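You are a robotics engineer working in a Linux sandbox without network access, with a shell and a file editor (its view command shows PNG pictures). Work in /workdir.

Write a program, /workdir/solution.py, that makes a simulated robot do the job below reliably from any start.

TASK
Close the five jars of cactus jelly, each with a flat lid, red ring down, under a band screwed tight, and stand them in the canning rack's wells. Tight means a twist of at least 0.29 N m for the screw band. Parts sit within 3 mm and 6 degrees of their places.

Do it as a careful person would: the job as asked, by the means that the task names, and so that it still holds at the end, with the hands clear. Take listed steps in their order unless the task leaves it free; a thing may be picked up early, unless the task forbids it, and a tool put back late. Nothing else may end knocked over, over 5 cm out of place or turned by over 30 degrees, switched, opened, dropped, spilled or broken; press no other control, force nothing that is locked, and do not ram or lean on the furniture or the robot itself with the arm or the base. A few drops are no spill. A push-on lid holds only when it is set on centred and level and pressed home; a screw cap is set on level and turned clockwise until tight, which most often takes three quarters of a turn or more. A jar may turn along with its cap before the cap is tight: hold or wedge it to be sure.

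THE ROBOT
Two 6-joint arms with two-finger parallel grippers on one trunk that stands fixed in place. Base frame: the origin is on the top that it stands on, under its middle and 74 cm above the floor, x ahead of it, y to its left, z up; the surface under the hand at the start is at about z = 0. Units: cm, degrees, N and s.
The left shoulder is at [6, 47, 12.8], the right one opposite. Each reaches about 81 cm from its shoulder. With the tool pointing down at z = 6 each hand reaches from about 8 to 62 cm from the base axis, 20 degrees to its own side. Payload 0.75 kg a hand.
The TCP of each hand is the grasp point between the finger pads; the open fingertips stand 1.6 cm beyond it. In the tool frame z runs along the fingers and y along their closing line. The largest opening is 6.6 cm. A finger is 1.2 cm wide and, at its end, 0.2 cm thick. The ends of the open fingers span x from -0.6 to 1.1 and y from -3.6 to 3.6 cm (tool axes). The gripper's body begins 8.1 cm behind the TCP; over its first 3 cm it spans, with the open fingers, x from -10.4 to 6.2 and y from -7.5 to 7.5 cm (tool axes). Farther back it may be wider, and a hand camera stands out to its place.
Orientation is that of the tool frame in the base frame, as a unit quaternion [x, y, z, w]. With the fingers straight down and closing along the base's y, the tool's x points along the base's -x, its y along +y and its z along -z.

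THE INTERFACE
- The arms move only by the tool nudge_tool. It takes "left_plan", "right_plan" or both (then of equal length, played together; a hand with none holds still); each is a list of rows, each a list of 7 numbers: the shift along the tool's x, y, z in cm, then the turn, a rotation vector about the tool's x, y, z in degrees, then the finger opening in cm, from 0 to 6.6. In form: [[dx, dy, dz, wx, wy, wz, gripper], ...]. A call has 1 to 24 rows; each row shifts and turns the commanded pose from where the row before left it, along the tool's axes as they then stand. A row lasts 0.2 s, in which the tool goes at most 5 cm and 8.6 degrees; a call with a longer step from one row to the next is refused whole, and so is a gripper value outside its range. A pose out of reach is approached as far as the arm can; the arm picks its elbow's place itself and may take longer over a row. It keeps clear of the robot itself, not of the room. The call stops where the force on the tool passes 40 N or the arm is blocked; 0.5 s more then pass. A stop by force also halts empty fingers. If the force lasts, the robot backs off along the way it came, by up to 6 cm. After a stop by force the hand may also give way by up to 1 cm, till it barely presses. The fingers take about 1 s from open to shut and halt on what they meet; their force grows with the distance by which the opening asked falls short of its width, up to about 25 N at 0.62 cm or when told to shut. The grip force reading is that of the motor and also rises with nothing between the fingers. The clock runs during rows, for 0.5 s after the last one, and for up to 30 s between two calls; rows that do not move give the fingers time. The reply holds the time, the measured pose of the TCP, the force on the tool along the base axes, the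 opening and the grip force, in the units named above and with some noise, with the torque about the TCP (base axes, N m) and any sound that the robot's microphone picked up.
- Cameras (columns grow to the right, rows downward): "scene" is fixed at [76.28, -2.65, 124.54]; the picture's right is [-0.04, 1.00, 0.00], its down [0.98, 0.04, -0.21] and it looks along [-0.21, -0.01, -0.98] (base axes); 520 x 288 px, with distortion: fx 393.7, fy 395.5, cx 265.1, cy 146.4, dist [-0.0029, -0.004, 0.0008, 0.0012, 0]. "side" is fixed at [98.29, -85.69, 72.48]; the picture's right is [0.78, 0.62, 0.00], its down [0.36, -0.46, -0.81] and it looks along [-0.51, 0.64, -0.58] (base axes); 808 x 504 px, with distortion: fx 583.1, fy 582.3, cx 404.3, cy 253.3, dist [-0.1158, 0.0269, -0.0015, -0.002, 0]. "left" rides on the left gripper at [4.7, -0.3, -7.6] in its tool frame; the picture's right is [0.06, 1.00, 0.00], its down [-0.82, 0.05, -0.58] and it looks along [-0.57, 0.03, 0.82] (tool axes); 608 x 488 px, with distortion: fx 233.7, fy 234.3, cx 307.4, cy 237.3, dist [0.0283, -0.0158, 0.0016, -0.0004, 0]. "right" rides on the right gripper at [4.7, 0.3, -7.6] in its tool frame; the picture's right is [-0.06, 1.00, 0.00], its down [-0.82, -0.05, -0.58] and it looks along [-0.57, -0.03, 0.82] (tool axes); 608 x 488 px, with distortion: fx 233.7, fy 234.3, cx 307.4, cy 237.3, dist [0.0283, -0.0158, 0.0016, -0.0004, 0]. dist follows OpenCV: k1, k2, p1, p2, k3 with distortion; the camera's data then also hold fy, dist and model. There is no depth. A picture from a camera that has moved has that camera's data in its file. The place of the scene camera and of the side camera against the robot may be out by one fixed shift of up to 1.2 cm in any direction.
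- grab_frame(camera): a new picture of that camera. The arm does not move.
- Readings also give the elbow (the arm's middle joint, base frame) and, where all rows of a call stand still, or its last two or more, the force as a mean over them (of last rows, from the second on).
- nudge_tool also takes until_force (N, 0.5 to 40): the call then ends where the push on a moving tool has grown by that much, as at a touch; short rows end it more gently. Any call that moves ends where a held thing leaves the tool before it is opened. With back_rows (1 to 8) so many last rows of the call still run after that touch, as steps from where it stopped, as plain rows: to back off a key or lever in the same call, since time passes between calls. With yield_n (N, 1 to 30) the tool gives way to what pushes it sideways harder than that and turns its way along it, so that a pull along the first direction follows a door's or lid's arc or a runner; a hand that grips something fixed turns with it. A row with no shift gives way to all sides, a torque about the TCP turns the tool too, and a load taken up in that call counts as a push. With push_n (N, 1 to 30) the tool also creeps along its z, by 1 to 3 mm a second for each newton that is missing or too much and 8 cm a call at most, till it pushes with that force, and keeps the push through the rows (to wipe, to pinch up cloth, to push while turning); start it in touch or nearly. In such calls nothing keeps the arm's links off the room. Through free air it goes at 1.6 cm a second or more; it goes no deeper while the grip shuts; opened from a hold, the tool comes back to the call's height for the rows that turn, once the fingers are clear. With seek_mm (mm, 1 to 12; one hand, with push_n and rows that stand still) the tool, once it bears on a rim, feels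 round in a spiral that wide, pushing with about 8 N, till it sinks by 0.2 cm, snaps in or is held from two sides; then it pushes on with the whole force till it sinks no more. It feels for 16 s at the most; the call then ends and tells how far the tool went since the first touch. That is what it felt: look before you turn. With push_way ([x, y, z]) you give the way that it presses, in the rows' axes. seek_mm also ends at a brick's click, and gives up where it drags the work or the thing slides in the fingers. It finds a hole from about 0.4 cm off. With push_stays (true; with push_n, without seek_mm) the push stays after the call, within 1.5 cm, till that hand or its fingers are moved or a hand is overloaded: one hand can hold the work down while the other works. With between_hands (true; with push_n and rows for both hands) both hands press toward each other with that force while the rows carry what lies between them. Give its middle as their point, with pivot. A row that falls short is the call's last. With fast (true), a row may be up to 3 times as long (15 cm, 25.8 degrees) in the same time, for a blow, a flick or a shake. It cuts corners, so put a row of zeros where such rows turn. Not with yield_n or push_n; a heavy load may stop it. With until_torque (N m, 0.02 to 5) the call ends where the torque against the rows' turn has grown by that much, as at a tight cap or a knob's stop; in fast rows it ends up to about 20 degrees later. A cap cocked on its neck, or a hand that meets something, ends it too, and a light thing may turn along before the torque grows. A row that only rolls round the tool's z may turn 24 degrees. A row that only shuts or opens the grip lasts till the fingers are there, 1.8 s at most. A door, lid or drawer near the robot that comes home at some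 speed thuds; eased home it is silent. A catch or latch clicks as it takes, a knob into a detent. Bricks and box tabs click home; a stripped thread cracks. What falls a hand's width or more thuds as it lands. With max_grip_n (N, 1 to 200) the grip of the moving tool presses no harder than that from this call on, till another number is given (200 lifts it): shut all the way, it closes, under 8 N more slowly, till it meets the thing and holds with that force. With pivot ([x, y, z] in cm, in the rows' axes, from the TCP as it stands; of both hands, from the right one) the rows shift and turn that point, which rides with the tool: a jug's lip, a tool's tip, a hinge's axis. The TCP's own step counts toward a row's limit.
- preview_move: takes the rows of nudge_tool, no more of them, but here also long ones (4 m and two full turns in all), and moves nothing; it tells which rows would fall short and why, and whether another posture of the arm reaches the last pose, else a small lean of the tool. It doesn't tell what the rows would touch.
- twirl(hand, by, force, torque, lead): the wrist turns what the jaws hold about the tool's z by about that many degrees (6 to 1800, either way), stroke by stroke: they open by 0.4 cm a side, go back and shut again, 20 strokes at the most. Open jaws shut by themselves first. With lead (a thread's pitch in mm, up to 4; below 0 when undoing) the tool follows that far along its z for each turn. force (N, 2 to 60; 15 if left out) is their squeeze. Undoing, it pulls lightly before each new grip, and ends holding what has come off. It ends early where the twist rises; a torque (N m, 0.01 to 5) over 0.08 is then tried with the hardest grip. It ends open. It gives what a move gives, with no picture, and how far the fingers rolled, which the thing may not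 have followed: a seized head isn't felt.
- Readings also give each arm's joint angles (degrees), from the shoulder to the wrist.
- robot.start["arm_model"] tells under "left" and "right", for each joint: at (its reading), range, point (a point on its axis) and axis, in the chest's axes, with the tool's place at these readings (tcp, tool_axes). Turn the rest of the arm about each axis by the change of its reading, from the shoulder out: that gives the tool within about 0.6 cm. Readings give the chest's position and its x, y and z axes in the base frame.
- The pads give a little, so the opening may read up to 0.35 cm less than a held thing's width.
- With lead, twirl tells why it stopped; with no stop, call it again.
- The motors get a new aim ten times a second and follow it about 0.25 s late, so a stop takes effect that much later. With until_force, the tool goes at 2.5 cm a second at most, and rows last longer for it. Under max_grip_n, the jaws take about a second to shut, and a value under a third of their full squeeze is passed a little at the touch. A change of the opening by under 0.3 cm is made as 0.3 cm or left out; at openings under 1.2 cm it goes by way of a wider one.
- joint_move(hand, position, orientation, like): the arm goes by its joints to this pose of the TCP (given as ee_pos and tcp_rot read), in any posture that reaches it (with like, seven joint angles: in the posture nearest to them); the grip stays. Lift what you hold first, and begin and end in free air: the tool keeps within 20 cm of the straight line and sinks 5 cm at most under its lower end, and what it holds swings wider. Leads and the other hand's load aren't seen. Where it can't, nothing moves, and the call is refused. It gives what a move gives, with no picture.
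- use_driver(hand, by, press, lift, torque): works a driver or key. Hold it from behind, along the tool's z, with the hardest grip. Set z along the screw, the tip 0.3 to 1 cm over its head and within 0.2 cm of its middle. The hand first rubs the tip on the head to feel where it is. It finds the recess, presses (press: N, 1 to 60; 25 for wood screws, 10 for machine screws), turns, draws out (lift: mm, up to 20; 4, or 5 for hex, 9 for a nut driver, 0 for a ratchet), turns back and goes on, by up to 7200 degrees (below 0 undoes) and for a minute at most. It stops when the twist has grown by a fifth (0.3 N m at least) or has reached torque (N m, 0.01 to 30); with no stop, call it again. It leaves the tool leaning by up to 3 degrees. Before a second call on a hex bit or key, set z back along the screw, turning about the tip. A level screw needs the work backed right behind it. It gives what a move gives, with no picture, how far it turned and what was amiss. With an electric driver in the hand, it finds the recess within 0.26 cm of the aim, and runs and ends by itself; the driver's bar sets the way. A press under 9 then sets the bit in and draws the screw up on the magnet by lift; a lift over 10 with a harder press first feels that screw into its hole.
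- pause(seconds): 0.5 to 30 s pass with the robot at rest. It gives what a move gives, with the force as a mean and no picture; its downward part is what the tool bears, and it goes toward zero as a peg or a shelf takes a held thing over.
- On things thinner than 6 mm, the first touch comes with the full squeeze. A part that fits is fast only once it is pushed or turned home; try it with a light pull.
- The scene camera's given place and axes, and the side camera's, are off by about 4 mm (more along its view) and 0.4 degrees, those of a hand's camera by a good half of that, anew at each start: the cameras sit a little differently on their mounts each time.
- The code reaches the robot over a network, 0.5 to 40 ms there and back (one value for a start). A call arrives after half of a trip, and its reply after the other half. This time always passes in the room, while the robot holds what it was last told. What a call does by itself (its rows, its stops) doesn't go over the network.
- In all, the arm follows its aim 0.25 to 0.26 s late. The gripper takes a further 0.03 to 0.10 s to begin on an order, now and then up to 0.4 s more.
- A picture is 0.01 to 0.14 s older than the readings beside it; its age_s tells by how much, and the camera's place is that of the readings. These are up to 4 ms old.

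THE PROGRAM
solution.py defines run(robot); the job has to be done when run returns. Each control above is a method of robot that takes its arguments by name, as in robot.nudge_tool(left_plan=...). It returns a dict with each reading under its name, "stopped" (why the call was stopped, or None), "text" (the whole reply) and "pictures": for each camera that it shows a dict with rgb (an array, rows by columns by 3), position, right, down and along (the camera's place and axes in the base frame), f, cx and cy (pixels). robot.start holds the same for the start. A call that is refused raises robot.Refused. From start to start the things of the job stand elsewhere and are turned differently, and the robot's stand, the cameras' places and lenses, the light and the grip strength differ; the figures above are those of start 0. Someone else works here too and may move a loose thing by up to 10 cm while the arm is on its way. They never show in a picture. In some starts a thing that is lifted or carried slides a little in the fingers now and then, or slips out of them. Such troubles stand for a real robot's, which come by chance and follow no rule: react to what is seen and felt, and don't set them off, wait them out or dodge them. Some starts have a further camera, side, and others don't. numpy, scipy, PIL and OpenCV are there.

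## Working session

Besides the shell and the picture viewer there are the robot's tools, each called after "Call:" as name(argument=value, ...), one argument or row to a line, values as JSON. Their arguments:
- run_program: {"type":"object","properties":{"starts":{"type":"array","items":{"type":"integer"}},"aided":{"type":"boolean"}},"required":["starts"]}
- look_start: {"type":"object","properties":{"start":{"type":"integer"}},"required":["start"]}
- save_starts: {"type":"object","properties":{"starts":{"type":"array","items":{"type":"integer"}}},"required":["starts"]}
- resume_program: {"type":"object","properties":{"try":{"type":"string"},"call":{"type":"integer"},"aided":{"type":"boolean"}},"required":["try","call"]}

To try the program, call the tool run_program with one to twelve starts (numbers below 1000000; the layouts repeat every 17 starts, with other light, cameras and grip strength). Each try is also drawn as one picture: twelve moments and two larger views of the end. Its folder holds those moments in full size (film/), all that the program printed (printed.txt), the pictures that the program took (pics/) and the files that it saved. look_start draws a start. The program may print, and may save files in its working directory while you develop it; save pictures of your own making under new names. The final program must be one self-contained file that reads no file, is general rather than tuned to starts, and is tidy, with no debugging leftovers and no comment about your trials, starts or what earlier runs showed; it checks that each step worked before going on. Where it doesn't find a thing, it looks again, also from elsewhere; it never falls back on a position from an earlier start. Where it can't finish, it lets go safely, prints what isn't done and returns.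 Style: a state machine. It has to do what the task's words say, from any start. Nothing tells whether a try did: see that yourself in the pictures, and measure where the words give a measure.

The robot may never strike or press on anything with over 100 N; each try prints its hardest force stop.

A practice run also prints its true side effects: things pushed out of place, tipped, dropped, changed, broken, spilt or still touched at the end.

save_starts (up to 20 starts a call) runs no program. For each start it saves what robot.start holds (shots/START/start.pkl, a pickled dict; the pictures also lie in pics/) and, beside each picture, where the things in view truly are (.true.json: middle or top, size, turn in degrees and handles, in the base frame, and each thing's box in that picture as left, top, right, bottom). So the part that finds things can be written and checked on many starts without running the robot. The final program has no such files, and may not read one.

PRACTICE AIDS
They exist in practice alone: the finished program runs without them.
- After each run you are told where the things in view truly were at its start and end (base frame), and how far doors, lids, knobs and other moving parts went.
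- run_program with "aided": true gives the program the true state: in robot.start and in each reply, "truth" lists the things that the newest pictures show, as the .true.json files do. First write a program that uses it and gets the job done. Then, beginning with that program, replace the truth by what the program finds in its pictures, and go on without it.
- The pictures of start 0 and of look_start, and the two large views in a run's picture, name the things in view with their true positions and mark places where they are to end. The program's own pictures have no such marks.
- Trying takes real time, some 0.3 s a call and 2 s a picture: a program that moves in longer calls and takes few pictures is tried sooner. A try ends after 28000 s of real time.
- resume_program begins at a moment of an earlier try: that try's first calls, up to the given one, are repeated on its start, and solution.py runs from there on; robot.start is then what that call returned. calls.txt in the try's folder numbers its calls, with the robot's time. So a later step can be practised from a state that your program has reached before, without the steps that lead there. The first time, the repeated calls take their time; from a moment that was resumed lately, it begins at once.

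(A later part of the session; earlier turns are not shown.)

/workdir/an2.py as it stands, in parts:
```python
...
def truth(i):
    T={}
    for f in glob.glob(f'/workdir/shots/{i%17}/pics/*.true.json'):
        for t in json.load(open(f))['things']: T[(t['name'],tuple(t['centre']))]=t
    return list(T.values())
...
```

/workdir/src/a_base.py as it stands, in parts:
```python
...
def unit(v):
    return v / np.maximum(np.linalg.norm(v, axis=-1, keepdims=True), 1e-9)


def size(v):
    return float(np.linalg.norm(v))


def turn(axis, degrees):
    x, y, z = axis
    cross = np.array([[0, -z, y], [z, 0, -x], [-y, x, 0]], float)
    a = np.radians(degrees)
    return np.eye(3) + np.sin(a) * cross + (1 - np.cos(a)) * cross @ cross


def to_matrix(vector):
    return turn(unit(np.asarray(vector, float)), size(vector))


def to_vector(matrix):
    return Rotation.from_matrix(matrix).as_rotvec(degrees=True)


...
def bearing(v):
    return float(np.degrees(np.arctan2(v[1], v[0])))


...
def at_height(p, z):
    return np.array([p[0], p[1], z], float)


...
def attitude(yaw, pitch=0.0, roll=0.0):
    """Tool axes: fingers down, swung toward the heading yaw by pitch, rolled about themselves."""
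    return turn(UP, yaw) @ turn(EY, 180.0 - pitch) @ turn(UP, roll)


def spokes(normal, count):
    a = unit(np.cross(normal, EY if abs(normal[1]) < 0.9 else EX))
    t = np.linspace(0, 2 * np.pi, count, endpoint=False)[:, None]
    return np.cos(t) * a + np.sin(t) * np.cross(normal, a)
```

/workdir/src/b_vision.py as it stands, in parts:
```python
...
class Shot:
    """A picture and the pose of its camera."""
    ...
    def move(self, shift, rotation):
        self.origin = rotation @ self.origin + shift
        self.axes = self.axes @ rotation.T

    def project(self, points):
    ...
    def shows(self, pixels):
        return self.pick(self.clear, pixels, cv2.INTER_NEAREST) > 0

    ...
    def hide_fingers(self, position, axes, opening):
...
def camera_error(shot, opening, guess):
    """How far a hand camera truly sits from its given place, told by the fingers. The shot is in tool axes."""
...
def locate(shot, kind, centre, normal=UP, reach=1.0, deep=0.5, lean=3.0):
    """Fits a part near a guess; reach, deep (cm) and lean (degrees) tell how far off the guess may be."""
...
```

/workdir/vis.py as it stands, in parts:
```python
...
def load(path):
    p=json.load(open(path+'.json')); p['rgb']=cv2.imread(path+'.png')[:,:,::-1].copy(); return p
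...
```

```bash
cd /workdir && cat dev.py kin.py ctl.py lib.py mont.py solution.py
```

```text
import numpy as np, pickle, time
from scipy.spatial.transform import Rotation as Rot
np.set_printoptions(precision=2, suppress=True, linewidth=160)
DOWN = Rot.from_quat([0,1,0,0]).as_matrix()
def rz(a): return Rot.from_euler('z',a,degrees=True).as_matrix()
def ry(a): return Rot.from_euler('y',a,degrees=True).as_matrix()
def rx(a): return Rot.from_euler('x',a,degrees=True).as_matrix()
def ori(yaw=0,pitch=0,roll=0):
    """pitch>0: fingers point forward (along the yaw direction); roll about tool z"""
    return rz(yaw)@ry(-pitch)@DOWN@rz(roll)
class Dev:
    def __init__(s,robot):
        s.r=robot; s.last=robot.start; s.log=[]; s.n=0
        s.grip={h:6.6 for h in ('left','right')}
        for h in s.grip:
            if s.last.get(h+'_gripper_width',6.6)<6.5: s.grip[h]=0.0
        s.truth=robot.start.get('truth')
        if 'left_ee_pos' not in s.last: s.call('pause',seconds=0.5)
    def call(s,name,**k):
        r=getattr(s.r,name)(**k); s.n+=1
        if 'left_ee_pos' in r: s.last=r
        if r.get('truth'): s.truth=r['truth']
        s.log.append((name,k,{a:b for a,b in r.items() if a!='pictures'},{c:{a:b for a,b in p.items() if a!='rgb'} for c,p in r.get('pictures',{}).items()},{a:b for a,b in s.last.items() if a not in('pictures','truth','text')}))
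        return r
    def save(s): pickle.dump(s.log,open('log.pkl','wb'))
    def pose(s,h): return np.array(s.last[h+'_ee_pos']),Rot.from_quat(s.last[h+'_tcp_rot']).as_matrix()
    def rows(s,h,p=None,R=None,g=None,step=3.0,rstep=7.0,n=None,frm=None):
        p0,R0=frm or s.pose(h)
        p=p0 if p is None else np.array(p,float); R=R0 if R is None else R
        if g is not None: s.grip[h]=g
        w=Rot.from_matrix(R0.T@R).as_rotvec(degrees=True)
        n=n or int(max(1,np.ceil(np.linalg.norm(p-p0)/step),np.ceil(np.linalg.norm(w)/rstep)))
        out=[];Rk=R0
        for i in range(n):
            out.append([*(Rk.T@(p-p0)/n),*(w/n),s.grip[h]])
            Rk=Rk@Rot.from_rotvec(w/n,degrees=True).as_matrix()
        return [[float(x) for x in r] for r in out]
    def play(s,h,rows,**k):
        for i in range(0,len(rows),24):
            r=s.call('nudge_tool',**{h+'_plan':rows[i:i+24]},**k)
            if r['stopped']: print('  stopped:',r['stopped']); break
        return r
    def move(s,h,p=None,R=None,g=None,step=3.0,rstep=7.0,fix=0,**k):
        r=s.play(h,s.rows(h,p,R,g,step,rstep),**k)
        for i in range(fix):
            r=s.play(h,s.rows(h,p,R,g,step,rstep),**k)
        return r
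    def shift(s,h,d,**k): return s.move(h,s.pose(h)[0]+np.array(d),**k)
    def fingers(s,h,g,**k):
        s.grip[h]=g
        return s.play(h,[[0,0,0,0,0,0,g]],**k)
    def pic(s,c): return s.call('grab_frame',camera=c)['pictures'][c]
    def show(s,h,tag=''):
        p,R=s.pose(h); l=s.last
        print(s.n,tag,h[0],'p',p,'z',R[:,2],'F',l[h+'_contact_force'],'T',l[h+'_ft_torque'],'w',l[h+'_gripper_width'],l[h+'_finger_force'],[ (k,v) for k,v in l.items() if 'sound' in k or 'heard' in k] or '')
    def near(s,name,p):
        L=[t for t in s.truth if name in t['name']]
        return min(L,key=lambda t:np.linalg.norm(np.array(t['centre'][:len(p)])-p))
    def tell(s,name,p):
        t=s.near(name,p); print('   ',t['name'],t['centre'],'yaw',t['yaw'],'tilt',t['tilt'],{k:v for k,v in t.items() if k not in('name','centre','yaw','tilt','size','foot_top_z')} or ''); return t
    def see(s,h,kind,c,**k):
        import vis
        v=vis.View(s.pic(h)); o=vis.fit(v,kind,c,**k); p,R=s.pose(h)
        print(s.n,'see',kind,o[0],o[1],o[2:4],'in tool',R.T@(o[0]-p)); return o[0]
import numpy as np
from scipy.spatial.transform import Rotation as Rot
J6=[0,1,3,4,5,6]
def rot(ax,deg):
    a=np.radians(deg); x,y,z=ax; K=np.array([[0,-z,y],[z,0,-x],[-y,x,0]]); return np.eye(3)+np.sin(a)*K+(1-np.cos(a))*K@K
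class Kin:
    def __init__(s,start,h):
        m=start['arm_model'][h]; s.h=h; A=np.array(start['chest axes']).T; o=np.array(start['chest position'])
        s.at=np.array(m['at'])[J6]; s.lim=np.array(m['range'])[J6]
        s.pt=np.array(m['point'])[J6]@A.T+o; ax=np.array(m['axis'])[J6]@A.T; s.ax=ax/np.linalg.norm(ax,axis=1)[:,None]
        s.tcp=A@m['tcp']+o; u,_,v=np.linalg.svd(A@np.array(m['tool_axes']).T); s.R0=u@v
    def chain(s,q):
        R=np.eye(3); t=np.zeros(3); P=[];X=[]
        for i in range(6):
            P.append(R@s.pt[i]+t); X.append(R@s.ax[i]); Q=rot(s.ax[i],q[i]-s.at[i]); t=t+R@(s.pt[i]-Q@s.pt[i]); R=R@Q
        return R@s.tcp+t,R@s.R0,np.array(P),np.array(X)
    def fk(s,q): return s.chain(q)[:2]
    def jac(s,q):
        p,R,P,X=s.chain(q); return p,R,np.vstack([np.cross(X,p-P).T*np.pi/180,X.T])
    def ik(s,p,R,q,it=30):
        q=np.array(q,float)
        for _ in range(it):
            a,B,J=s.jac(q); e=np.r_[p-a,Rot.from_matrix(R@B.T).as_rotvec(degrees=True)]
            if np.abs(e).max()<1e-4: break
            dq=np.linalg.solve(J.T@J+1e-5*np.eye(6),J.T@e); q+=dq*min(1,20/np.abs(dq).max())
        return q,np.abs(e).max()
    def meas(s,r):
        q=np.array(r[s.h+'_joint angles'])[J6]; p=np.array(r[s.h+'_ee_pos']); R=Rot.from_quat(r[s.h+'_tcp_rot']).as_matrix(); el=np.array(r[s.h+'_elbow']); q0=q.copy()
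        for _ in range(2):
            a,B,P,X=s.chain(q); J=s.jac(q)[2]; Je=np.zeros((3,6)); Je[:,:2]=np.cross(X[:2],P[2]-P[:2]).T*np.pi/180
            e=np.r_[(p-a)/.01,Rot.from_matrix(R@B.T).as_rotvec(degrees=True)/.04,(el-P[2])/.015,(q0-q)/.04]
            q=q+np.linalg.lstsq(np.vstack([J[:3]/.01,J[3:]/.04,Je/.015,np.eye(6)/.04]),e,rcond=None)[0]
        return q
from dev import *
from kin import *
import vis
BAND=np.array([.25,.65,.45,.1,.1,.33])
def rv(R): return Rot.from_matrix(R).as_rotvec(degrees=True)
def unrv(w): return Rot.from_rotvec(w,degrees=True).as_matrix()
class Arm:
    def __init__(s,d,h):
        s.d=d; s.h=h
        st=d.r.start if 'arm_model' in d.r.start else pickle.load(open('/workdir/shots/0/start.pkl','rb'))
        s.k=Kin(st,h); s.sync(); s.sh=s.k.pt[1]
    @property
    def q(s): return s.k.meas(s.d.last)
    @property
    def pose(s): return s.k.fk(s.q)
    def sync(s): s.cmd=s.pose; s.bias=np.zeros(6); s.qc=s.q
    def az(s,p): return np.degrees(np.arctan2(p[1]-s.sh[1],p[0]-s.sh[0]))
    def ori(s,p,pitch=0,roll=0): return ori(s.az(p),pitch,roll)
    def send(s,poses,**k):
        rows=[]; p0,R0=s.cmd
        for p,R in poses:
            w=rv(R0.T@R); n=int(max(1,np.ceil(np.linalg.norm(p-p0)/4.9),np.ceil(np.linalg.norm(w)/8.5)))
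            for i in range(n):
                rows.append([float(x) for x in (*((R0@unrv(w*i/n)).T@(p-p0)/n),*(w/n),s.d.grip[s.h])])
            p0,R0=p,R
        s.cmd=(p0,R0)
        for i in range(0,len(rows),24):
            r=s.d.call('nudge_tool',**{s.h+'_plan':rows[i:i+24]},**k)
            short=[v for a,v in r.items() if 'reach' in a or 'short' in a]
            if r['stopped'] or short:
                print('  !',r['stopped'],short); s.sync(); return False
        return True
    def track(s,qs,learn=True,**k):
        q0=s.q; Q=np.vstack([q0,qs]); dq=np.diff(Q,axis=0); n=len(dq)
        sg=np.clip(dq*n/.06,-1,1)
        cmds=Q[1:]+s.bias+BAND*sg
        first=[q0+s.bias+BAND*sg[0]] if n>1 else []
        ok=s.send([s.k.fk(c) for c in [*first,*cmds]],**k)
        if ok:
            s.qc=cmds[-1]; q=s.q; e=Q[-1]-q
            if learn:
                act=abs(sg[-1])>.9
                s.bias+=np.where(act,np.where(abs(e)>.25,.8,.5)*e,0)
        return ok
    def line(s,p,R,step=3.,rstep=7.):
        p0,R0=s.pose; w=rv(R0.T@R); n=int(max(1,np.ceil(np.linalg.norm(p-p0)/step),np.ceil(np.linalg.norm(w)/rstep)))
        q=s.q; out=[]
        for i in range(1,n+1):
            q,e=s.k.ik(p0+(p-p0)*i/n,R0@unrv(w*i/n),q); out.append(q)
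            if e>.05: print('  ik short',e)
        return np.array(out)
    def go(s,p=None,R=None,step=3.,rstep=7.,tol=None,g=None,**k):
        p=s.pose[0] if p is None else np.array(p,float); R=s.pose[1] if R is None else R
        if g is not None: s.d.grip[s.h]=g
        ok=s.track(s.line(p,R,step,rstep),**k)
        s.aim=(p,R)
        if tol and ok: s.settle(p,R,tol)
        return ok
    def settle(s,p,R,tol=.06,tries=5,log=None):
        for i in range(tries):
            q=s.q; a,B,J=s.k.jac(q); e=np.r_[p-a,rv(R@B.T)]
            if log is not None: log.append(np.linalg.norm(e[:3]))
            if np.linalg.norm(e[:3])<tol and np.linalg.norm(e[3:])<1: return True
            W=np.r_[[1/.03]*3,[1/.4]*3]; noise=np.array([.08,.08,.08,.08,.08,.08]); best=None
            for m in range(16):
                use=np.array([m&1,m&2,m&4,1,1,m&8])>0
                A=J[:,use]*W[:,None]; x=np.linalg.solve(A.T@A+.3*np.eye(use.sum()),A.T@(e*W))
                c=np.sum((A@x-e*W)**2)+np.sum((A*noise[use])**2)+.3*x@x
                if best is None or c<best[0]: best=(c,use,x)
            dq=np.zeros(6); dq[best[1]]=best[2]
            if not s.track([q+dq]): return False
        if log is not None: log.append(np.linalg.norm(p-s.pose[0]))
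        return False
    def by(s,dp,**k): return s.go(s.aim[0]+np.array(dp),s.aim[1],**k)
    def fingers(s,g,**k):
        r=s.d.fingers(s.h,g,**k)
        if r['stopped']: s.sync()
    def show(s,tag=''): s.d.show(s.h,tag)
    def see(s,kind,c,n=(0,0,1),free=True,**k):
        v=vis.View(s.d.pic(s.h)); o=vis.fit(v,kind,c,n,free=False,**k); o=vis.fit(v,kind,o[0],n,free=free,spans=(5,3,3)); p,R=s.pose
        print(s.d.n,'see',kind,o[0],o[1],o[2:4],'in tool',R.T@(o[0]-p)); return o[0],o[1]
import glob
for _f in sorted(glob.glob('/workdir/src/*.py')): exec(compile(open(_f).read(),_f,'exec'))
import sys,glob,cv2,numpy as np
# mont.py run cols scale [crop=x0,y0,x1,y1] names...
run=sorted(glob.glob('/workdir/runs/%s*'%sys.argv[1]))[-1]; cols=int(sys.argv[2]); sc=float(sys.argv[3]); names=sys.argv[4:]
crop=None
if names and names[0].startswith('crop='): crop=list(map(int,names[0][5:].split(','))); names=names[1:]
fs=[]
for n in names or ['']:
    fs+=[f for f in sorted(glob.glob(run+'/pics/*%s*.png'%n)) if n or '/000_' not in f]
ims=[]
for f in fs:
    im=cv2.imread(f)
    if crop: im=im[crop[1]:crop[3],crop[0]:crop[2]]
    im=cv2.resize(im,None,fx=sc,fy=sc,interpolation=cv2.INTER_CUBIC if sc>1 else cv2.INTER_AREA)
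    cv2.putText(im,f.split('/')[-1][:-4],(3,14),0,0.5,(0,255,0),1); ims.append(im)
H=max(i.shape[0] for i in ims);W=max(i.shape[1] for i in ims)
out=np.zeros((H*((len(ims)+cols-1)//cols),W*cols,3),np.uint8)
for k,i in enumerate(ims): out[k//cols*H:k//cols*H+i.shape[0],k%cols*W:k%cols*W+i.shape[1]]=i
cv2.imwrite('/workdir/w/a.png',out); print(len(ims),out.shape)
import sys; sys.path.insert(0,'/workdir')
from ctl import *
def run(robot):
    d=Dev(robot); L=Arm(d,'left'); A=Arm(d,'right')
    L.go([30,40,22],L.ori([30,40])); A.go([30,-40,24],A.ori([30,-40])); 
    L.go([24,36,10],L.ori([24,36])); A.go([22,-34,14],A.ori([22,-34])); 
    for g in (6.6,5,3.5,2,1.3):
        d.call('nudge_tool',left_plan=[[0,0,0,0,0,0,g]]*4,right_plan=[[0,0,0,0,0,0,g]]*4); d.pic('left'); d.pic('right')
    d.save()
```

View /workdir/start0/pics/000_side.png

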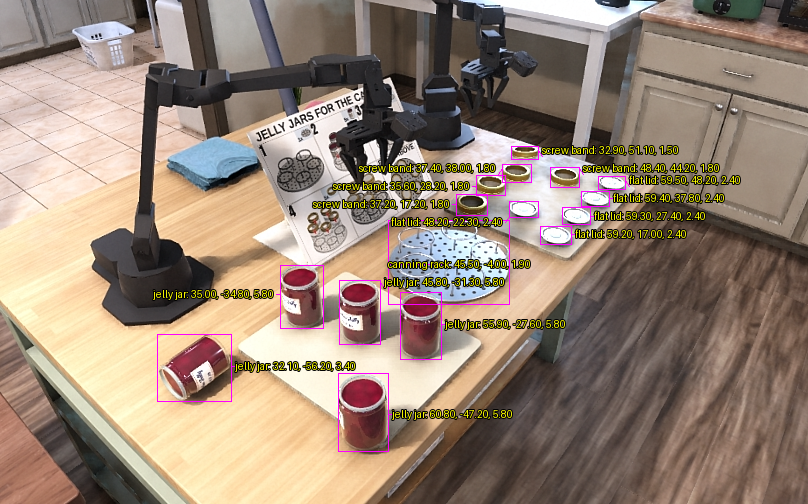

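```bash
cd /workdir && ls runs && python -c "
import pickle,glob
L=pickle.load(open(glob.glob('runs/008*')[0]+'/log.pkl','rb'))
for n,k,r,p,l in L:
    if n=='grab_frame': print(n,{a:b for a,b in r.items() if a!='truth'},p); break
for n,k,r,p,l in L:
    if n=='nudge_tool': print(n,{a:b for a,b in r.items() if a!='truth'},p); break
s=pickle.load(open('shots/0/start.pkl','rb')); print(s.keys()); print(s['arm_model']['right'])
"; cat an3.py an6.py; cat shots/0/pics/000_side.true.json | head -c 900
```

```text
002_start0
003_start0
004_start0
005_start1
005_start2
006_start1
006_start12
006_start8
007_start0
008_start2
grab_frame {'stopped': None, 'text': 'taken', 'taken': ''} {'left': {'position': array([19.96, 38.29, 17.36]), 'right': array([0.4719, 0.8816, 0.0014]), 'down': array([ 0.7262, -0.3895,  0.5664]), 'along': array([ 0.4999, -0.2664, -0.8241]), 'f': 233.7, 'cx': 307.4, 'cy': 237.3, 'fy': 234.3, 'dist': array([ 0.0283, -0.0158,  0.0016, -0.0004,  0.    ]), 'model': 'radial', 'age_s': 0.042}}
nudge_tool {'stopped': None, 'text': "t: 2.4\nleft_ee_pos: [29.85, 40.03, 22.1]\nleft_tcp_rot: [0.14, 0.99, -0.004, 0.002]\nleft_contact_force: [4.1, -2.2, 2.9]\nleft_ft_torque: [0.08, 0.07, 0.04]\nleft_gripper_width: 6.61\nleft_finger_force: 0.1\nleft_joint angles: [15.8, -21.1, 0.0, 112.7, 0.5, 88.1, -0.4]\nleft_elbow: [0.99, 48.39, 42.9]\nright_ee_pos: [32.84, -12.62, 20.81]\nright_tcp_rot: [-0.003, 1.0, -0.007, -0.006]\nright_contact_force: [2.1, 3.7, 1.8]\nright_ft_torque: [-0.07, -0.02, -0.04]\nright_gripper_width: 6.61\nright_finger_force: 0.2\nright_joint angles: [52.0, 16.0, 0.0, 72.5, 0.0, 92.6, 51.6]\nright_elbow: [14.6, -36.01, 40.01]\nleft joints allow a turn about the tool's z of: [170.0, -170.0]\nchest position: [-0.02, -0.0, 12.78]\nchest axes: [[1.0, 0.0, 0.0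], [0.0, 1.0, 0.0], [0.0, 0.0, 1.0]]", 't': 2.4, 'left_ee_pos': [29.85, 40.03, 22.1], 'left_tcp_rot': [0.14, 0.99, -0.004, 0.002], 'left_contact_force': [4.1, -2.2, 2.9], 'left_ft_torque': [0.08, 0.07, 0.04], 'left_gripper_width': 6.61, 'left_finger_force': 0.1, 'left_joint angles': [15.8, -21.1, 0.0, 112.7, 0.5, 88.1, -0.4], 'left_elbow': [0.99, 48.39, 42.9], 'right_ee_pos': [32.84, -12.62, 20.81], 'right_tcp_rot': [-0.003, 1.0, -0.007, -0.006], 'right_contact_force': [2.1, 3.7, 1.8], 'right_ft_torque': [-0.07, -0.02, -0.04], 'right_gripper_width': 6.61, 'right_finger_force': 0.2, 'right_joint angles': [52.0, 16.0, 0.0, 72.5, 0.0, 92.6, 51.6], 'right_elbow': [14.6, -36.01, 40.01], "left joints allow a turn about the tool's z of": [170.0, -170.0], 'chest position': [-0.02, -0.0, 12.78], 'chest axes': [[1.0, 0.0, 0.0], [0.0, 1.0, 0.0], [0.0, 0.0, 1.0]]} {}
dict_keys(['stopped', 'text', 't', 'left_ee_pos', 'left_tcp_rot', 'left_contact_force', 'left_ft_torque', 'left_gripper_width', 'left_finger_force', 'left_joint angles', 'left_elbow', 'right_ee_pos', 'right_tcp_rot', 'right_contact_force', 'right_ft_torque', 'right_gripper_width', 'right_finger_force', 'right_joint angles', 'right_elbow', 'chest position', 'chest axes', 'pictures', 'arm_model'])
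{'at': [52.0, 15.69, 0.0, 72.93, 0.05, 92.64, 51.55], 'range': [[-175.0, 175.0], [-104.0, 70.0], [0.0, 0.0], [2.0, 178.0], [-175.0, 175.0], [-105.0, 126.0], [-175.0, 175.0]], 'point': [[6.0, -47.0, -4.8], [6.0, -47.0, 0.0], [6.0, -47.0, 0.0], [14.53, -36.09, 27.27], [26.84, -20.33, 27.75], [32.99, -12.45, 27.99], [32.84, -12.63, 17.52]], 'axis': [[0.0, 0.0, 1.0], [-0.788, 0.6157, 0.0], [0.0, 0.0, 0.0], [-0.788, 0.6157, 0.0], [0.6155, 0.7878, 0.0239], [-0.788, 0.6156, 0.0009], [-0.0143, -0.0169, -0.9998]], 'slides': [False, False, False, False, False, False, False], 'tcp': [32.71, -12.79, 8.02], 'tool_axes': [[-0.9999, -0.0069, 0.0136], [-0.0072, 0.9998, -0.0168], [-0.0135, -0.0169, -0.9998]]}
import pickle,sys
from kin import *
from scipy.optimize import least_squares
np.set_printoptions(precision=2,suppress=True,linewidth=170,formatter={'float':lambda x:'%6.2f'%x})
ALL=pickle.load(open('w/cal.pkl','rb'))
def U(w): return Rot.from_rotvec(w,degrees=True).as_matrix()
def grav(K,q):
    p,R,P,X=K.chain(q); w=P[4]
    coms=[(P[1]+P[2])/2,(P[2]+w)/2,w+(p-w)*.5]; m=[.8,.7,.9]; first=[1,2,4]
    return np.array([sum(np.cross(c-P[j],[0,0,-9.81*mm/100])@X[j] for c,mm,f in zip(coms,m,first) if f>=j or j==3 and f==4 ) for j in range(6)])
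def truepose(K,q,x):
    g=grav(K,q); dq=x[:6].copy(); dq[[1,2,4]]+=x[15:18]*g[[1,2,4]]
    p,R=K.fk(q+dq); return p+R@x[6:9]+x[12:15],R@U(x[9:12])
SIG=np.r_[[3]*6,[1]*3,[1]*3,[1]*3,[.3]*3]
if __name__=='__main__':
  X={}
  for s,out in ALL.items():
    st=pickle.load(open(f'shots/{s}/start.pkl','rb'))
    for h in ('left','right'):
        K=Kin(st,h); D=[o for o in out if o[0]==h and len(o[6])]
        def res(x):
            r=[]
            for _,q,p,R,o,Rc,A,B,N in D:
                pt,Rt=truepose(K,q,x); Q=Rt@R.T
                e=(A-pt)@Q+p-B; dist=np.linalg.norm(B-o,axis=1)[:,None]; Dn=(B-o)/dist; al=np.sum(e*Dn,1)
                r+=[((e-al[:,None]*Dn)/.05).ravel(),al/dist[:,0]/.015,(N@Q.T)[:,:2].ravel()/.03]
            return np.concatenate(r+[x/SIG])
        f=least_squares(res,np.zeros(18),loss='cauchy'); x=f.x; X[s,h]=x
        print(s,h[0],sum(len(o[6]) for o in D),'dq',x[:6],'tool',x[6:12],'base',x[12:15],'g',x[15:],'med %.2f'%np.median(abs(f.fun)))
  pickle.dump(X,open('w/calx.pkl','wb'))
from lib import *
import pickle,json,sys,time
from kin import Kin
from vis import load
from an2 import truth
import an3
X=pickle.load(open('w/calx.pkl','rb'))
TOP={'lid':2.55,'band':2.65,'jar':10.6}
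def shots(s):
    run='runs/006_start%d'%s; L=pickle.load(open(run+'/log.pkl','rb')); st=pickle.load(open(f'shots/{s}/start.pkl','rb'))
    F=[f[:-4] for f in sorted(glob.glob(run+'/pics/*.png')) if '/000_' not in f and 'scene' not in f]; out=[]
    for n,k,r,pi,l in L:
        if n!='grab_frame' or k['camera']=='scene': continue
        h=k['camera']; v=Shot(load(F.pop(0))); K=Kin(st,h); q=K.meas(l); p,R=K.fk(q); v.move(-R.T@p,R.T); v.h=h; v.K=K; v.q=q
        v.err=camera_error(v,6.6,np.zeros(3)); out.append(v)
    for h in ('left','right'):
        E=np.array([v.err[0] for v in out if v.h==h]); m=np.median(E,0); o=np.mean([v.origin for v in out if v.h==h],0)
        print(s,h,m,E.std(0),min(v.err[1] for v in out if v.h==h))
        for v in out:
            if v.h==h: v.origin=v.origin+m; v.hide_fingers(np.zeros(3),np.eye(3),6.6)
    return out
if __name__=='__main__':
  ALL={}; ims=[]; rng=np.random.default_rng(0)
  for s in (1,8,12):
    ALL[s]=[]
    for v in shots(s):
        pt,Rt=an3.truepose(v.K,v.q,X[s,v.h]); p,R=v.K.fk(v.q); A=[];B=[];N=[];S=[]
        for t in truth(s):
            kind={'flat lid':'lid','screw band':'band','jelly jar':'jar'}.get(t['name'])
            if not kind or t['tilt']: continue
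            c=np.array([*t['centre'][:2],TOP[kind]]); ct=Rt.T@(c-pt)
            if size(ct-v.origin)>36 or v.shows(v.project(ct+3*spokes(Rt[2],20))).mean()<.5: continue
            o=locate(v,kind,ct,Rt[2],reach=1.2,deep=1.0)
            if rng.random()<.16:
                u=v.project(o.centre); half=int(4.5*234/v.depth(o.centre)); z=200/(2*half); cor=(u-half).astype(int)
                im=cv2.warpAffine(np.where(v.clear[...,None],v.image,v.image*.5+[60,0,60]).astype(np.uint8),np.array([[z,0,(-cor[0]+.5)*z-.5],[0,z,(-cor[1]+.5)*z-.5]]),(200,200),flags=cv2.INTER_CUBIC)
                draw(v,kind,o,im,z,cor); cv2.putText(im,'%.2f %.2f d%.0f'%(o.quality,o.shown,v.depth(o.centre)),(2,12),0,.45,(0,0,255)); ims.append(im)
            if o.quality>.4: A.append(c);B.append(R@o.centre+p);N.append(R@o.normal);S.append((kind,o))
        ALL[s].append((v.h,v.q,p,R,R@v.origin+p,None,np.array(A),np.array(B),np.array(N)))
  pickle.dump(ALL,open('w/cal.pkl','wb'))
  ims=(ims+[ims[0]*0]*40)[:32]; cv2.imwrite('w/a.png',np.vstack([np.hstack(ims[i:i+8]) for i in range(0,32,8)])[:,:,::-1])
{"time_s": 0.0, "things": [{"name": "canning rack", "centre": [45.5, -4.0, 1.9], "size": [24.8, 24.8, 3.8], "yaw": 92.0, "tilt": 0, "foot_top_z": [0.0, 3.8], "box": [388, 220, 509, 304]}, {"name": "jelly jar", "centre": [60.8, -47.2, 5.8], "size": [6.8, 6.8, 9.6], "yaw": -63.0, "tilt": 0, "foot_top_z": [1.0, 10.6], "box": [338, 373, 388, 451]}, {"name": "flat lid", "centre": [59.2, 17.0, 2.4], "size": [6.7, 6.7, 0.4], "yaw": 89.0, "tilt": 0, "foot_top_z": [2.2, 2.6], "box": [540, 226, 571, 244]}, {"name": "jelly jar", "centre": [55.9, -27.6, 5.8], "size": [6.8, 6.8, 9.6], "yaw": 163.0, "tilt": 0, "foot_top_z": [1.0, 10.6], "box": [400, 292, 441, 359]}, {"name": "flat lid", "centre": [59.3, 27.4, 2.4],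 "size": [6.7, 6.7, 0.4], "yaw": 89.0, "tilt": 0, "foot_top_z": [2.2, 2.6], "box": [562, 207, 590, 224]}, {"name": "jelly jar", "centre": [45.8, -31.3, 5.8], "size": [6.8, 6.8, 9.6], "yaw": 
```

```bash
cd /workdir && cat > src/c_arm.py <<'EOF'


# ---------------------------------------------------------------- the arms

OPEN = 6.6
JOINTS = [0, 1, 3, 4, 5, 6]
BACKLASH = np.array([0.25, 0.65, 0.45, 0.1, 0.1, 0.33])
# How far off the readings may be: joint zeros (degrees), the arm's foot, the tool's place (cm) and its turn.
ERROR_SPREAD = np.array([0.7, 1.0, 1.0, 3.0, 3.0, 3.0, 0.4, 0.4, 0.5, 0.3, 0.3, 0.3, 0.4, 0.4, 0.4])
RADIAN = np.pi / 180


class Trouble(Exception):
    """A step did not work as it should."""


class Link:
    """The robot and its newest readings."""

    def __init__(self, robot):
        self.robot, self.reading = robot, robot.start
        self.count = 0  # DEV
        self.truth = robot.start.get("truth")  # DEV

    def call(self, name, **arguments):
        self.count += 1  # DEV
        try:
            reply = getattr(self.robot, name)(**arguments)
        except self.robot.Refused as refusal:
            raise Trouble(f"the robot refused a call ({refusal})") from refusal
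        if "left_ee_pos" in reply:
            self.reading = reply
        self.truth = reply.get("truth") or self.truth  # DEV
        return reply


class Linkage:
    """An arm's kinematics, and the errors of its readings as far as its camera has shown them."""

    def __init__(self, start, hand):
        model, chest, origin = start["arm_model"][hand], np.array(start["chest axes"]).T, start["chest position"]
        self.zero, self.limits = np.array(model["at"])[JOINTS], np.array(model["range"])[JOINTS]
        self.points = np.array(model["point"])[JOINTS] @ chest.T + origin
        self.axes = unit(np.array(model["axis"])[JOINTS] @ chest.T)
        u, _, v = np.linalg.svd(chest @ np.array(model["tool_axes"]).T)
        self.tool = chest @ model["tcp"] + origin, u @ v
        self.error = np.zeros(len(ERROR_SPREAD))
        self.sightings = []

    def chain(self, q):
        """The tool's pose as it is read at these angles, and each joint's place and axis."""
        rotation, shift, points, axes = np.eye(3), np.zeros(3), [], []
        for point, axis, angle in zip(self.points, self.axes, q - self.zero):
            points.append(rotation @ point + shift)
            axes.append(rotation @ axis)
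            joint = turn(axis, angle)
            rotation, shift = rotation @ joint, shift + rotation @ (point - joint @ point)
        return rotation @ self.tool[0] + shift, rotation @ self.tool[1], np.array(points), np.array(axes)

    def true_chain(self, q):
        p, r, points, axes = self.chain(q + self.error[:6])
        foot, shift, twist = self.error[6:].reshape(3, 3)
        return p + foot + r @ shift, r @ to_matrix(twist), points + foot, axes

    @staticmethod
    def jacobian(point, points, axes):
        return np.vstack([cross(axes, point - points).T * RADIAN, axes.T])

    def angles(self, reading, hand):
        """The joint angles, refined by the finer readings of the tool and the elbow."""
        rough = np.array(reading[hand + "_joint angles"])[JOINTS]
        p, r, points, axes = self.chain(rough)
        elbow = self.jacobian(points[2], points, axes)[:3] * [1, 1, 0, 0, 0, 0]
        seen = Rotation.from_quat(reading[hand + "_tcp_rot"]).as_matrix()
        misfit = np.r_[reading[hand + "_ee_pos"] - p, to_vector(seen @ r.T), reading[hand + "_elbow"] - points[2]]
        weight = 1 / np.repeat([0.01, 0.04, 0.015, 0.04, 0.04], 3)
        rows = np.vstack([self.jacobian(p, points, axes), elbow, np.eye(6)]) * weight[:, None]
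        return rough + np.linalg.lstsq(rows, np.r_[misfit, np.zeros(6)] * weight, rcond=None)[0]

    def solve(self, p, r, q, point=np.zeros(3)):
        """Angles near q for a true pose, and the miss. With a straight wrist it may turn round the tool's point."""
        q, goal = np.array(q, float), p + r @ point
        weight = np.array([50, 50, 50, 5, 5, 0.5])
        for _ in range(40):
            at, axes_now, points, axes = self.true_chain(q)
            at = at + axes_now @ point
            misfit = np.r_[goal - at, to_vector(r @ axes_now.T)]
            calm = np.eye(6)[3] * max(np.cos(q[4] * RADIAN), 0) ** 16 / 6
            rows = np.vstack([self.jacobian(at, points, axes) * weight[:, None], calm, 0.02 * np.eye(6)])
            step = np.linalg.lstsq(rows, np.r_[misfit * weight, -calm @ q, np.zeros(6)], rcond=None)[0]
            q = np.clip(q + step / max(1, np.abs(step).max() / 15), *(self.limits + [3, -3]).T)
            if np.abs(step).max() < 0.005:
                break
        return q, size(misfit * [1, 1, 1, 0.1, 0.1, 0.02])

    def note(self, q, key, height, eye, centre, normal):
        """Keeps a sighting of a level part of known height; eye, centre and normal are in tool axes."""
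        self.sightings.append((tuple(q), key, height, eye, centre, normal))

    def calibrate(self):
        """Finds the errors under which all sightings of each part agree."""
        keys = list({sighting[1]: None for sighting in self.sightings})
        count, places = len(self.error), {}
        for slack in (10.0, 4.0, 2.0, 2.0):
            chains = {q: self.true_chain(np.array(q)) for q in {sighting[0] for sighting in self.sightings}}
            rows, misfits = [np.eye(count, count + 2 * len(keys)) / ERROR_SPREAD[:, None]], [-self.error / ERROR_SPREAD]
            for q, key, height, eye, centre, normal in self.sightings:
                p, r, points, axes = chains[q]
                at, up, sight, column = p + r @ centre, r @ normal, r @ (centre - eye), count + 2 * keys.index(key)
                row = np.zeros((5, rows[0].shape[1]))
                row[:3, :count] = np.c_[self.jacobian(at, points, axes)[:3], np.eye(3), r, cross(r.T, at - p).T * RADIAN]
                row[3:, :count] = np.c_[cross(axes, up).T, np.zeros((3, 6)), cross(r.T, up).T][:2] * RADIAN
                row[:2, column:column + 2] = -np.eye(2)
                along, weight = np.outer(unit(sight), unit(sight)), np.eye(5) / 0.04
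                weight[:3, :3] = ((np.eye(3) - along) / 0.003 + along / 0.014) / max(size(sight), 15)
                misfit = weight @ np.r_[at_height(places.setdefault(key, at[:2]), height) - at, -up[:2]]
                trust = (1 + misfit @ misfit / slack ** 2) ** -0.5
                rows.append(trust * weight @ row)
                misfits.append(trust * misfit)
            rows = np.vstack(rows)
            step = np.linalg.solve(rows.T @ rows, rows.T @ np.concatenate(misfits))
            self.error = self.error + step[:count]
            places = {key: places[key] + shift for key, shift in zip(keys, step[count:].reshape(-1, 2))}
        self.fitness = np.median([size(m) for m in misfits[1:]])  # DEV


class Arm:
    """Moves one hand by true poses, making up for the joints' friction, and takes its pictures."""

    def __init__(self, link, hand, start):
        self.link, self.hand, self.model = link, hand, Linkage(start, hand)
        self.shoulder, self.opening = self.model.points[1], OPEN
        self.known, self.camera_errors = (None, None), []
        self.restart()
        p, r = self.model.chain(self.model.angles(start, hand))[:2]
        mounted = Shot(start["pictures"][hand])
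        mounted.move(-r.T @ p, r.T)
        self.mount = mounted.origin, mounted.axes

    def read(self, name):
        return np.array(self.link.reading[f"{self.hand}_{name}"])

    @property
    def q(self):
        if self.known[0] is not self.link.reading:
            self.known = self.link.reading, self.model.angles(self.link.reading, self.hand)
        return self.known[1]

    @property
    def pose(self):
        return self.model.true_chain(self.q)[:2]

    @property
    def width(self):
        return float(self.read("gripper_width"))

    def restart(self):
        """After a stop the robot's command is where the tool stands."""
        self.command, self.bias, self.aim = self.model.chain(self.q)[:2], np.zeros(6), self.pose

    def facing(self, p):
        return bearing(np.asarray(p) - self.shoulder)

    def play(self, rows, **options):
        """Runs rows; tells whether they all ran."""
        for first in range(0, len(rows), 24):
            plan = [[float(v) for v in row] for row in rows[first:first + 24]]
            reply = self.link.call("nudge_tool", **{self.hand + "_plan": plan}, **options)
            if reply["stopped"] or any("reach" in name or "short" in name for name in reply):
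                print("  !", self.link.count, reply["stopped"], {k: v for k, v in reply.items() if "reach" in k or "short" in k})  # DEV
                self.restart()
                return False
        return True

    def send(self, commands, **options):
        """Commands one set of joint angles after the other."""
        rows = []
        for command in commands:
            (p0, r0), (p, r) = self.command, self.model.chain(command)[:2]
            spin = to_vector(r0.T @ r)
            n = int(max(1, np.ceil(size(p - p0) / 4.9), np.ceil(size(spin) / 8.5)))
            rows += [[*((r0 @ to_matrix(spin * i / n)).T @ (p - p0) / n), *(spin / n), self.opening] for i in range(n)]
            self.command = p, r
        return self.play(rows, **options)

    def track(self, path, learn=True, **options):
        """Follows joint angles; each joint is led by its backlash, in the way that it is moving."""
        path = np.vstack([self.q, path])
        ways = np.clip(np.diff(path, axis=0) * (len(path) - 1) / 0.06, -1, 1)
        commands = path + self.bias + BACKLASH * np.vstack([ways[0], ways])
        if not self.send(commands[int(len(ways) == 1):], **options):
            return False
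        if learn:
            miss = path[-1] - self.q
            self.bias = np.clip(self.bias + (abs(ways[-1]) > 0.9) * np.where(abs(miss) > 0.25, 0.8, 0.5) * miss, -2.5, 2.5)
        return True

    def line(self, p, r, start=None, step=3.0, spin_step=7.0, point=np.zeros(3)):
        """Joint angles that take the tool's point along a straight line; None if out of reach."""
        q = self.q if start is None else start
        p0, r0 = self.model.true_chain(q)[:2]
        spin, first, last = to_vector(r0.T @ r), p0 + r0 @ point, p + r @ point
        n, path = int(max(1, np.ceil(size(last - first) / step), np.ceil(size(spin) / spin_step))), []
        for share in np.arange(1, n + 1) / n:
            axes = r0 @ to_matrix(spin * share)
            q, miss = self.model.solve(first + share * (last - first) - axes @ point, axes, q, point)
            if miss > (0.3 if share == 1 else 2.0):
                return None
            path.append(q)
        return path

    def go(self, p, r=None, exact=None, step=3.0, spin_step=7.0, point=np.zeros(3), **options):
        """Moves in a straight line, and to within exact cm if that is given; tells whether nothing stopped it."""
        p, r = np.array(p, float), self.aim[1] if r is None else r
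        path = self.line(p, r, None, step, spin_step, point)
        if path is None:
            raise Trouble(f"the {self.hand} hand does not reach {p.round()}")
        done = self.track(path, **options)
        self.aim = p, r
        return done and (exact is None or self.settle(exact, point))

    def shift(self, by, **options):
        return self.go(self.aim[0] + by, **options)

    def settle(self, exact, point=np.zeros(3), tries=5):
        """Trims the pose with as few joints as will do, since each joint that moves lands a little off."""
        weight = 1 / np.repeat([0.03, 0.4], 3)
        for _ in range(tries):
            p, r, points, axes = self.model.true_chain(self.q)
            goal_p, goal_r = self.model.true_chain(self.model.solve(*self.aim, self.q, point)[0])[:2]
            misfit = np.r_[goal_p + goal_r @ point - p - r @ point, to_vector(goal_r @ r.T)]
            if size(misfit[:3]) < exact and size(misfit[3:]) < 1:
                break
            choices = []
            for base, shoulder, elbow, roll in itertools.product((0, 1), repeat=4):
                rows = self.model.jacobian(p + r @ point, points, axes) * weight[:, None] * [base, shoulder, elbow, 1, 1, roll]
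                step = np.linalg.solve(rows.T @ rows + 0.3 * np.eye(6), rows.T @ (misfit * weight))
                cost = size(rows @ step - misfit * weight) ** 2 + size(0.08 * rows) ** 2 + 0.3 * step @ step
                choices.append((cost, step))
            if not self.track([self.q + min(choices, key=lambda choice: choice[0])[1]]):
                return False
        return True

    def fingers(self, opening, **options):
        self.opening = float(np.clip(opening, 0, OPEN))
        self.play([[0, 0, 0, 0, 0, 0, self.opening]], **options)
        return self.width

    def look(self, study_fingers=False):
        """A picture of the hand camera, placed in the true frame."""
        shot = Shot(self.link.call("grab_frame", camera=self.hand)["pictures"][self.hand])
        r = shot.axes.T @ self.mount[1]
        p, (at, axes_now, points, axes) = shot.origin - r @ self.mount[0], self.model.chain(self.q)
        rows, drift = self.model.jacobian(at, points, axes), np.r_[p - at, to_vector(r @ axes_now.T)]
        shot.q = self.q + np.linalg.solve(rows.T @ rows + 0.01 * np.eye(6), rows.T @ drift)
        shot.origin, shot.axes = self.mount
        if study_fingers:
            self.camera_errors.append(camera_error(shot, self.width, np.zeros(3)))
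        best = sorted(self.camera_errors, key=lambda error: -error[1])[:5]
        shot.origin = shot.origin + (np.median([error[0] for error in best], 0) if best else 0)
        shot.hide_fingers(np.zeros(3), np.eye(3), self.width)
        shot.tool = np.zeros(3), np.eye(3)
        self.place(shot)
        return shot

    def place(self, shot):
        """Puts a shot where the newest calibration has it."""
        (p0, r0), (p, r) = shot.tool, self.model.true_chain(shot.q)[:2]
        shot.move(p - r @ r0.T @ p0, r @ r0.T)
        shot.tool = p, r

    def note(self, shot, key, height, seen):
        p, r = shot.tool
        self.model.note(shot.q, key, height, (shot.origin - p) @ r, (seen.centre - p) @ r, seen.normal @ r)
EOF
python - <<'EOF'
import re
p='/workdir/src/a_base.py'; s=open(p).read()
s=s.replace('''def turn(axis, degrees):
    x, y, z = axis
    cross = np.array([[0, -z, y], [z, 0, -x], [-y, x, 0]], float)
    a = np.radians(degrees)
    return np.eye(3) + np.sin(a) * cross + (1 - np.cos(a)) * cross @ cross
''','''def cross(a, b):
    return a[..., [1, 2, 0]] * b[..., [2, 0, 1]] - a[..., [2, 0, 1]] * b[..., [1, 2, 0]]


def turn(axis, degrees):
    x, y, z = axis
    skew = np.array([[0, -z, y], [z, 0, -x], [-y, x, 0]], float)
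    a = np.radians(degrees)
    return np.eye(3) + np.sin(a) * skew + (1 - np.cos(a)) * skew @ skew
''')
s=s.replace('np.cross(','cross(')
open(p,'w').write(s)
p='/workdir/src/b_vision.py'; s=open(p).read(); s=s.replace('np.cross(','cross('); open(p,'w').write(s)
EOF
cat an2.py | head -30; python -c "
from an2 import truth
for t in truth(0): print(t['name'],t['centre'],t['tilt'],t['foot_top_z'])"
```

```text
import pickle,sys,glob,json
from kin import *
import vis
from vis import *
np.set_printoptions(precision=2,suppress=True,linewidth=170,formatter={'float':lambda x:'%6.2f'%x})
def truth(i):
    T={}
    for f in glob.glob(f'/workdir/shots/{i%17}/pics/*.true.json'):
        for t in json.load(open(f))['things']: T[(t['name'],tuple(t['centre']))]=t
    return list(T.values())
if __name__=='__main__':
  ALL={}
  for s in (1,8,12):
    run='runs/006_start%d'%s; L=pickle.load(open(run+'/log.pkl','rb')); st=pickle.load(open(f'shots/{s}/start.pkl','rb'))
    T=truth(s); out=[]; F=[f[:-4] for f in sorted(glob.glob(run+'/pics/*.png')) if '/000_' not in f and 'scene' not in f]
    for i,(n,k,r,pi,l) in enumerate(L):
        if n!='grab_frame' or k['camera']=='scene': continue
        h=k['camera']; v=View(load(F.pop(0))); K=Kin(st,h); q=K.meas(l); p,R=K.fk(q); A=[];B=[];N=[]
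        for t in T:
            kind={'flat lid':'lid','screw band':'band','jelly jar':'jar'}.get(t['name'])
            if not kind or t['tilt']: continue
            c=np.array([*t['centre'][:2],{'lid':2.6,'band':2.65,'jar':10.6}[kind]]); u=v.px(c)
            if not(30<u[0]<578 and 20<u[1]<460) or np.linalg.norm(c-v.o)>40: continue
            try:
                o=fit(v,kind,c,spans=(14,8,5,3),free=False); o=fit(v,kind,o[0],spans=(4,3,2),free=True)
            except Exception as e: continue
            if o[2]>55 and o[4]<.35: A.append(c);B.append(o[0]);N.append(o[1])
        out.append((h,q,p,R,v.o,v.R,np.array(A),np.array(B),np.array(N)))
        if len(A)<2: continue
        A=np.array(A);B=np.array(B);N=np.array(N); D=(B-v.o)/np.linalg.norm(B-v.o,axis=1)[:,None]
canning rack [45.5, -4.0, 1.9] 0 [0.0, 3.8]
jelly jar [60.8, -47.2, 5.8] 0 [1.0, 10.6]
flat lid [59.2, 17.0, 2.4] 0 [2.2, 2.6]
jelly jar [55.9, -27.6, 5.8] 0 [1.0, 10.6]
flat lid [59.3, 27.4, 2.4] 0 [2.2, 2.6]
jelly jar [45.8, -31.3, 5.8] 0 [1.0, 10.6]
flat lid [59.4, 37.8, 2.4] 0 [2.2, 2.6]
jelly jar [32.1, -56.2, 3.4] 90 [-0.5, 7.3]
flat lid [59.5, 48.2, 2.4] 0 [2.2, 2.6]
jelly jar [35.0, -34.8, 5.8] 0 [1.0, 10.6]
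flat lid [48.2, 22.3, 2.4] 0 [2.2, 2.6]
screw band [37.2, 17.2, 1.8] 0 [1.0, 2.7]
screw band [35.6, 28.2, 1.8] 0 [1.0, 2.7]
screw band [37.4, 38.0, 1.8] 0 [1.0, 2.7]
screw band [32.9, 51.1, 1.5] 12 [-0.3, 3.4]
screw band [48.4, 44.2, 1.8] 0 [1.0, 2.7]
```

```bash
cd /workdir && cat > exp.py <<'EOF'
from lib import *
import pickle,time
np.set_printoptions(precision=2,suppress=True,linewidth=170)
NAME={'flat lid':'lid','screw band':'band','jelly jar':'jar'}
TOP={'lid':2.58,'band':2.65,'jar':10.6}
def truth0(s):
    import glob,json
    T={}
    for f in glob.glob(f'/workdir/shots/{s%17}/pics/*.true.json'):
        for t in json.load(open(f))['things']: T[(t['name'],tuple(t['centre']))]=t
    return list(T.values())
class Lab:
    def __init__(s,robot,T=None):
        s.link=Link(robot); st=robot.start
        if 'arm_model' not in st:
            st,cal=pickle.load(open('/workdir/w/lab.pkl','rb'))
            s.link.call('pause',seconds=.5)
        else: cal=None
        s.st=st
        s.L=Arm(s.link,'left',st); s.R=Arm(s.link,'right',st); s.T=T or s.link.truth
        if cal:
            for a in (s.L,s.R):
                a.model.error,a.model.sightings,a.camera_errors,a.opening=cal[a.hand]; a.restart()
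                if a.width<6.55 and a.read('finger_force')>3: a.opening=max(0,a.width-.62)
                elif a.width<6.55: a.opening=a.width
    def save(s):
        pickle.dump((s.st,{a.hand:(a.model.error,a.model.sightings,a.camera_errors,6.6) for a in (s.L,s.R)}),open('/workdir/w/lab.pkl','wb'))
    def survey(s,a,poses,kinds):
        shots=[]
        for x,y,z,pitch,roll in poses:
            p=np.array([x,y,z],float); a.go(p,attitude(a.facing(p),pitch,roll),step=4.5,spin_step=8); shots.append(a.look(True))
        for reach in (2.5,.8):
          a.model.sightings=[]
          for sh in shots:
            a.place(sh)
            for i,t in enumerate(s.T):
                k=NAME.get(t['name'])
                if k not in kinds or t['tilt']: continue
                c=at_height(t['centre'],TOP[k])
                if size(c-sh.origin)>34 or sh.shows(sh.project(c+3*spokes(UP,20))).mean()<.7: continue
                o=locate(sh,k,c,UP,reach=reach,deep=reach*.8)
                if o.quality>.35: a.note(sh,i,TOP[k],o)
            if a.model.sightings: a.model.calibrate()
        print(a.hand,len(a.model.sightings),'err',a.model.error,'fit %.2f'%a.model.fitness,'cam',np.median([e[0] for e in a.camera_errors],0),np.std([e[0] for e in a.camera_errors],0))
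        E=[]
        for q,i,h,eye,c,n in a.model.sightings:
            p,r=a.model.true_chain(np.array(q))[:2]; E.append(np.r_[p+r@c-at_height(s.T[i]['centre'],h),(r@n)[:2]/RADIAN])
        print('   off',np.median(E,0),'std',np.std(E,0))
        return shots
    def left_survey(s): return s.survey(s.L,[(34,18,17,0,0),(34,32,15,0,30),(34,46,15,0,-20),(48,46,13,10,70),(50,30,13,15,0),(48,16,14,15,-70)],('lid','band'))
    def right_survey(s): return s.survey(s.R,[(40,-22,24,10,50),(32,-32,22,0,0),(32,-48,22,0,-30),(46,-52,20,15,-80),(48,-38,20,20,0),(50,-24,20,20,70)],('jar',))
    def show(s,a,tag=''):
        p,r=a.pose; l=s.link.reading
        print(s.link.count,tag,a.hand[0],'p',p,'z',r[:,2],'F',a.read('contact_force'),'T',a.read('ft_torque'),'w',a.width,a.read('finger_force'),[(k,v) for k,v in l.items() if 'sound' in k or 'hear' in k] or '')
    def near(s,kind,p,fresh=False):
        if fresh: s.link.call('grab_frame',camera='side' if 'side' in s.st['pictures'] else 'scene')
        return min([t for t in s.link.truth if NAME.get(t['name'],t['name'])==kind],key=lambda t:size(np.array(t['centre'][:len(p)])-p))
    def tell(s,kind,p,fresh=False):
        t=s.near(kind,p,fresh); print('     T',kind,t['centre'],'yaw',t['yaw'],'tilt',t['tilt'],{k:v for k,v in t.items() if k not in('name','centre','yaw','tilt','size','foot_top_z','box')} or ''); return t
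    def see(s,a,kind,c,n=UP,**k):
        sh=a.look(); o=locate(sh,kind,c,n,**k); p,r=sh.tool; s.shot=sh
        print(s.link.count,'see',kind,o.centre,o.normal,'q %.2f %.2f'%(o.quality,o.shown),'in tool',(o.centre-p)@r); return o
EOF
cat > solution.py <<'EOF'
import sys; sys.path.insert(0,'/workdir')
from exp import *
def run(robot):
    b=Lab(robot); t=time.time()
    b.left_survey(); b.right_survey(); print(time.time()-t, b.link.count)
EOF
python -c "
import pickle,numpy as np
np.set_printoptions(precision=2,suppress=True,linewidth=170)
for k,v in pickle.load(open('w/calx.pkl','rb')).items(): print(k,v[:6],'base',v[12:15],'tool',v[6:12])"
```

```text
(1, 'left') [ 0.88  0.1   0.34 -2.87 -1.76 -0.44] base [-0.87 -0.27 -0.26] tool [-0.13  0.12 -0.12 -0.09 -0.05  0.05]
(1, 'right') [ 0.52  0.1  -0.87 -1.21  2.04 -0.98] base [ 0.62 -0.18 -0.12] tool [-0.09  0.15  0.11 -0.07 -0.19 -0.1 ]
(8, 'left') [-0.68 -0.11  0.42  2.06 -1.2  -0.19] base [-0.24  0.3   0.  ] tool [-0.03 -0.14 -0.07  0.05 -0.1   0.02]
(8, 'right') [ 1.35  0.74 -0.02 -5.   -1.31 -1.9 ] base [-0.67  0.59 -0.01] tool [-0.13 -0.04 -0.03  0.03 -0.44 -0.15]
(12, 'left') [-0.94  0.62  0.2   2.53 -3.07 -0.09] base [-1.    0.07  0.54] tool [-0.21  0.07 -0.12 -0.22 -0.01  0.01]
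(12, 'right') [ 0.25  0.87 -0.26  0.58  1.16 -1.34] base [ 0.16 -0.56  0.51] tool [-0.1   0.1   0.22  0.03  0.03 -0.13]
```

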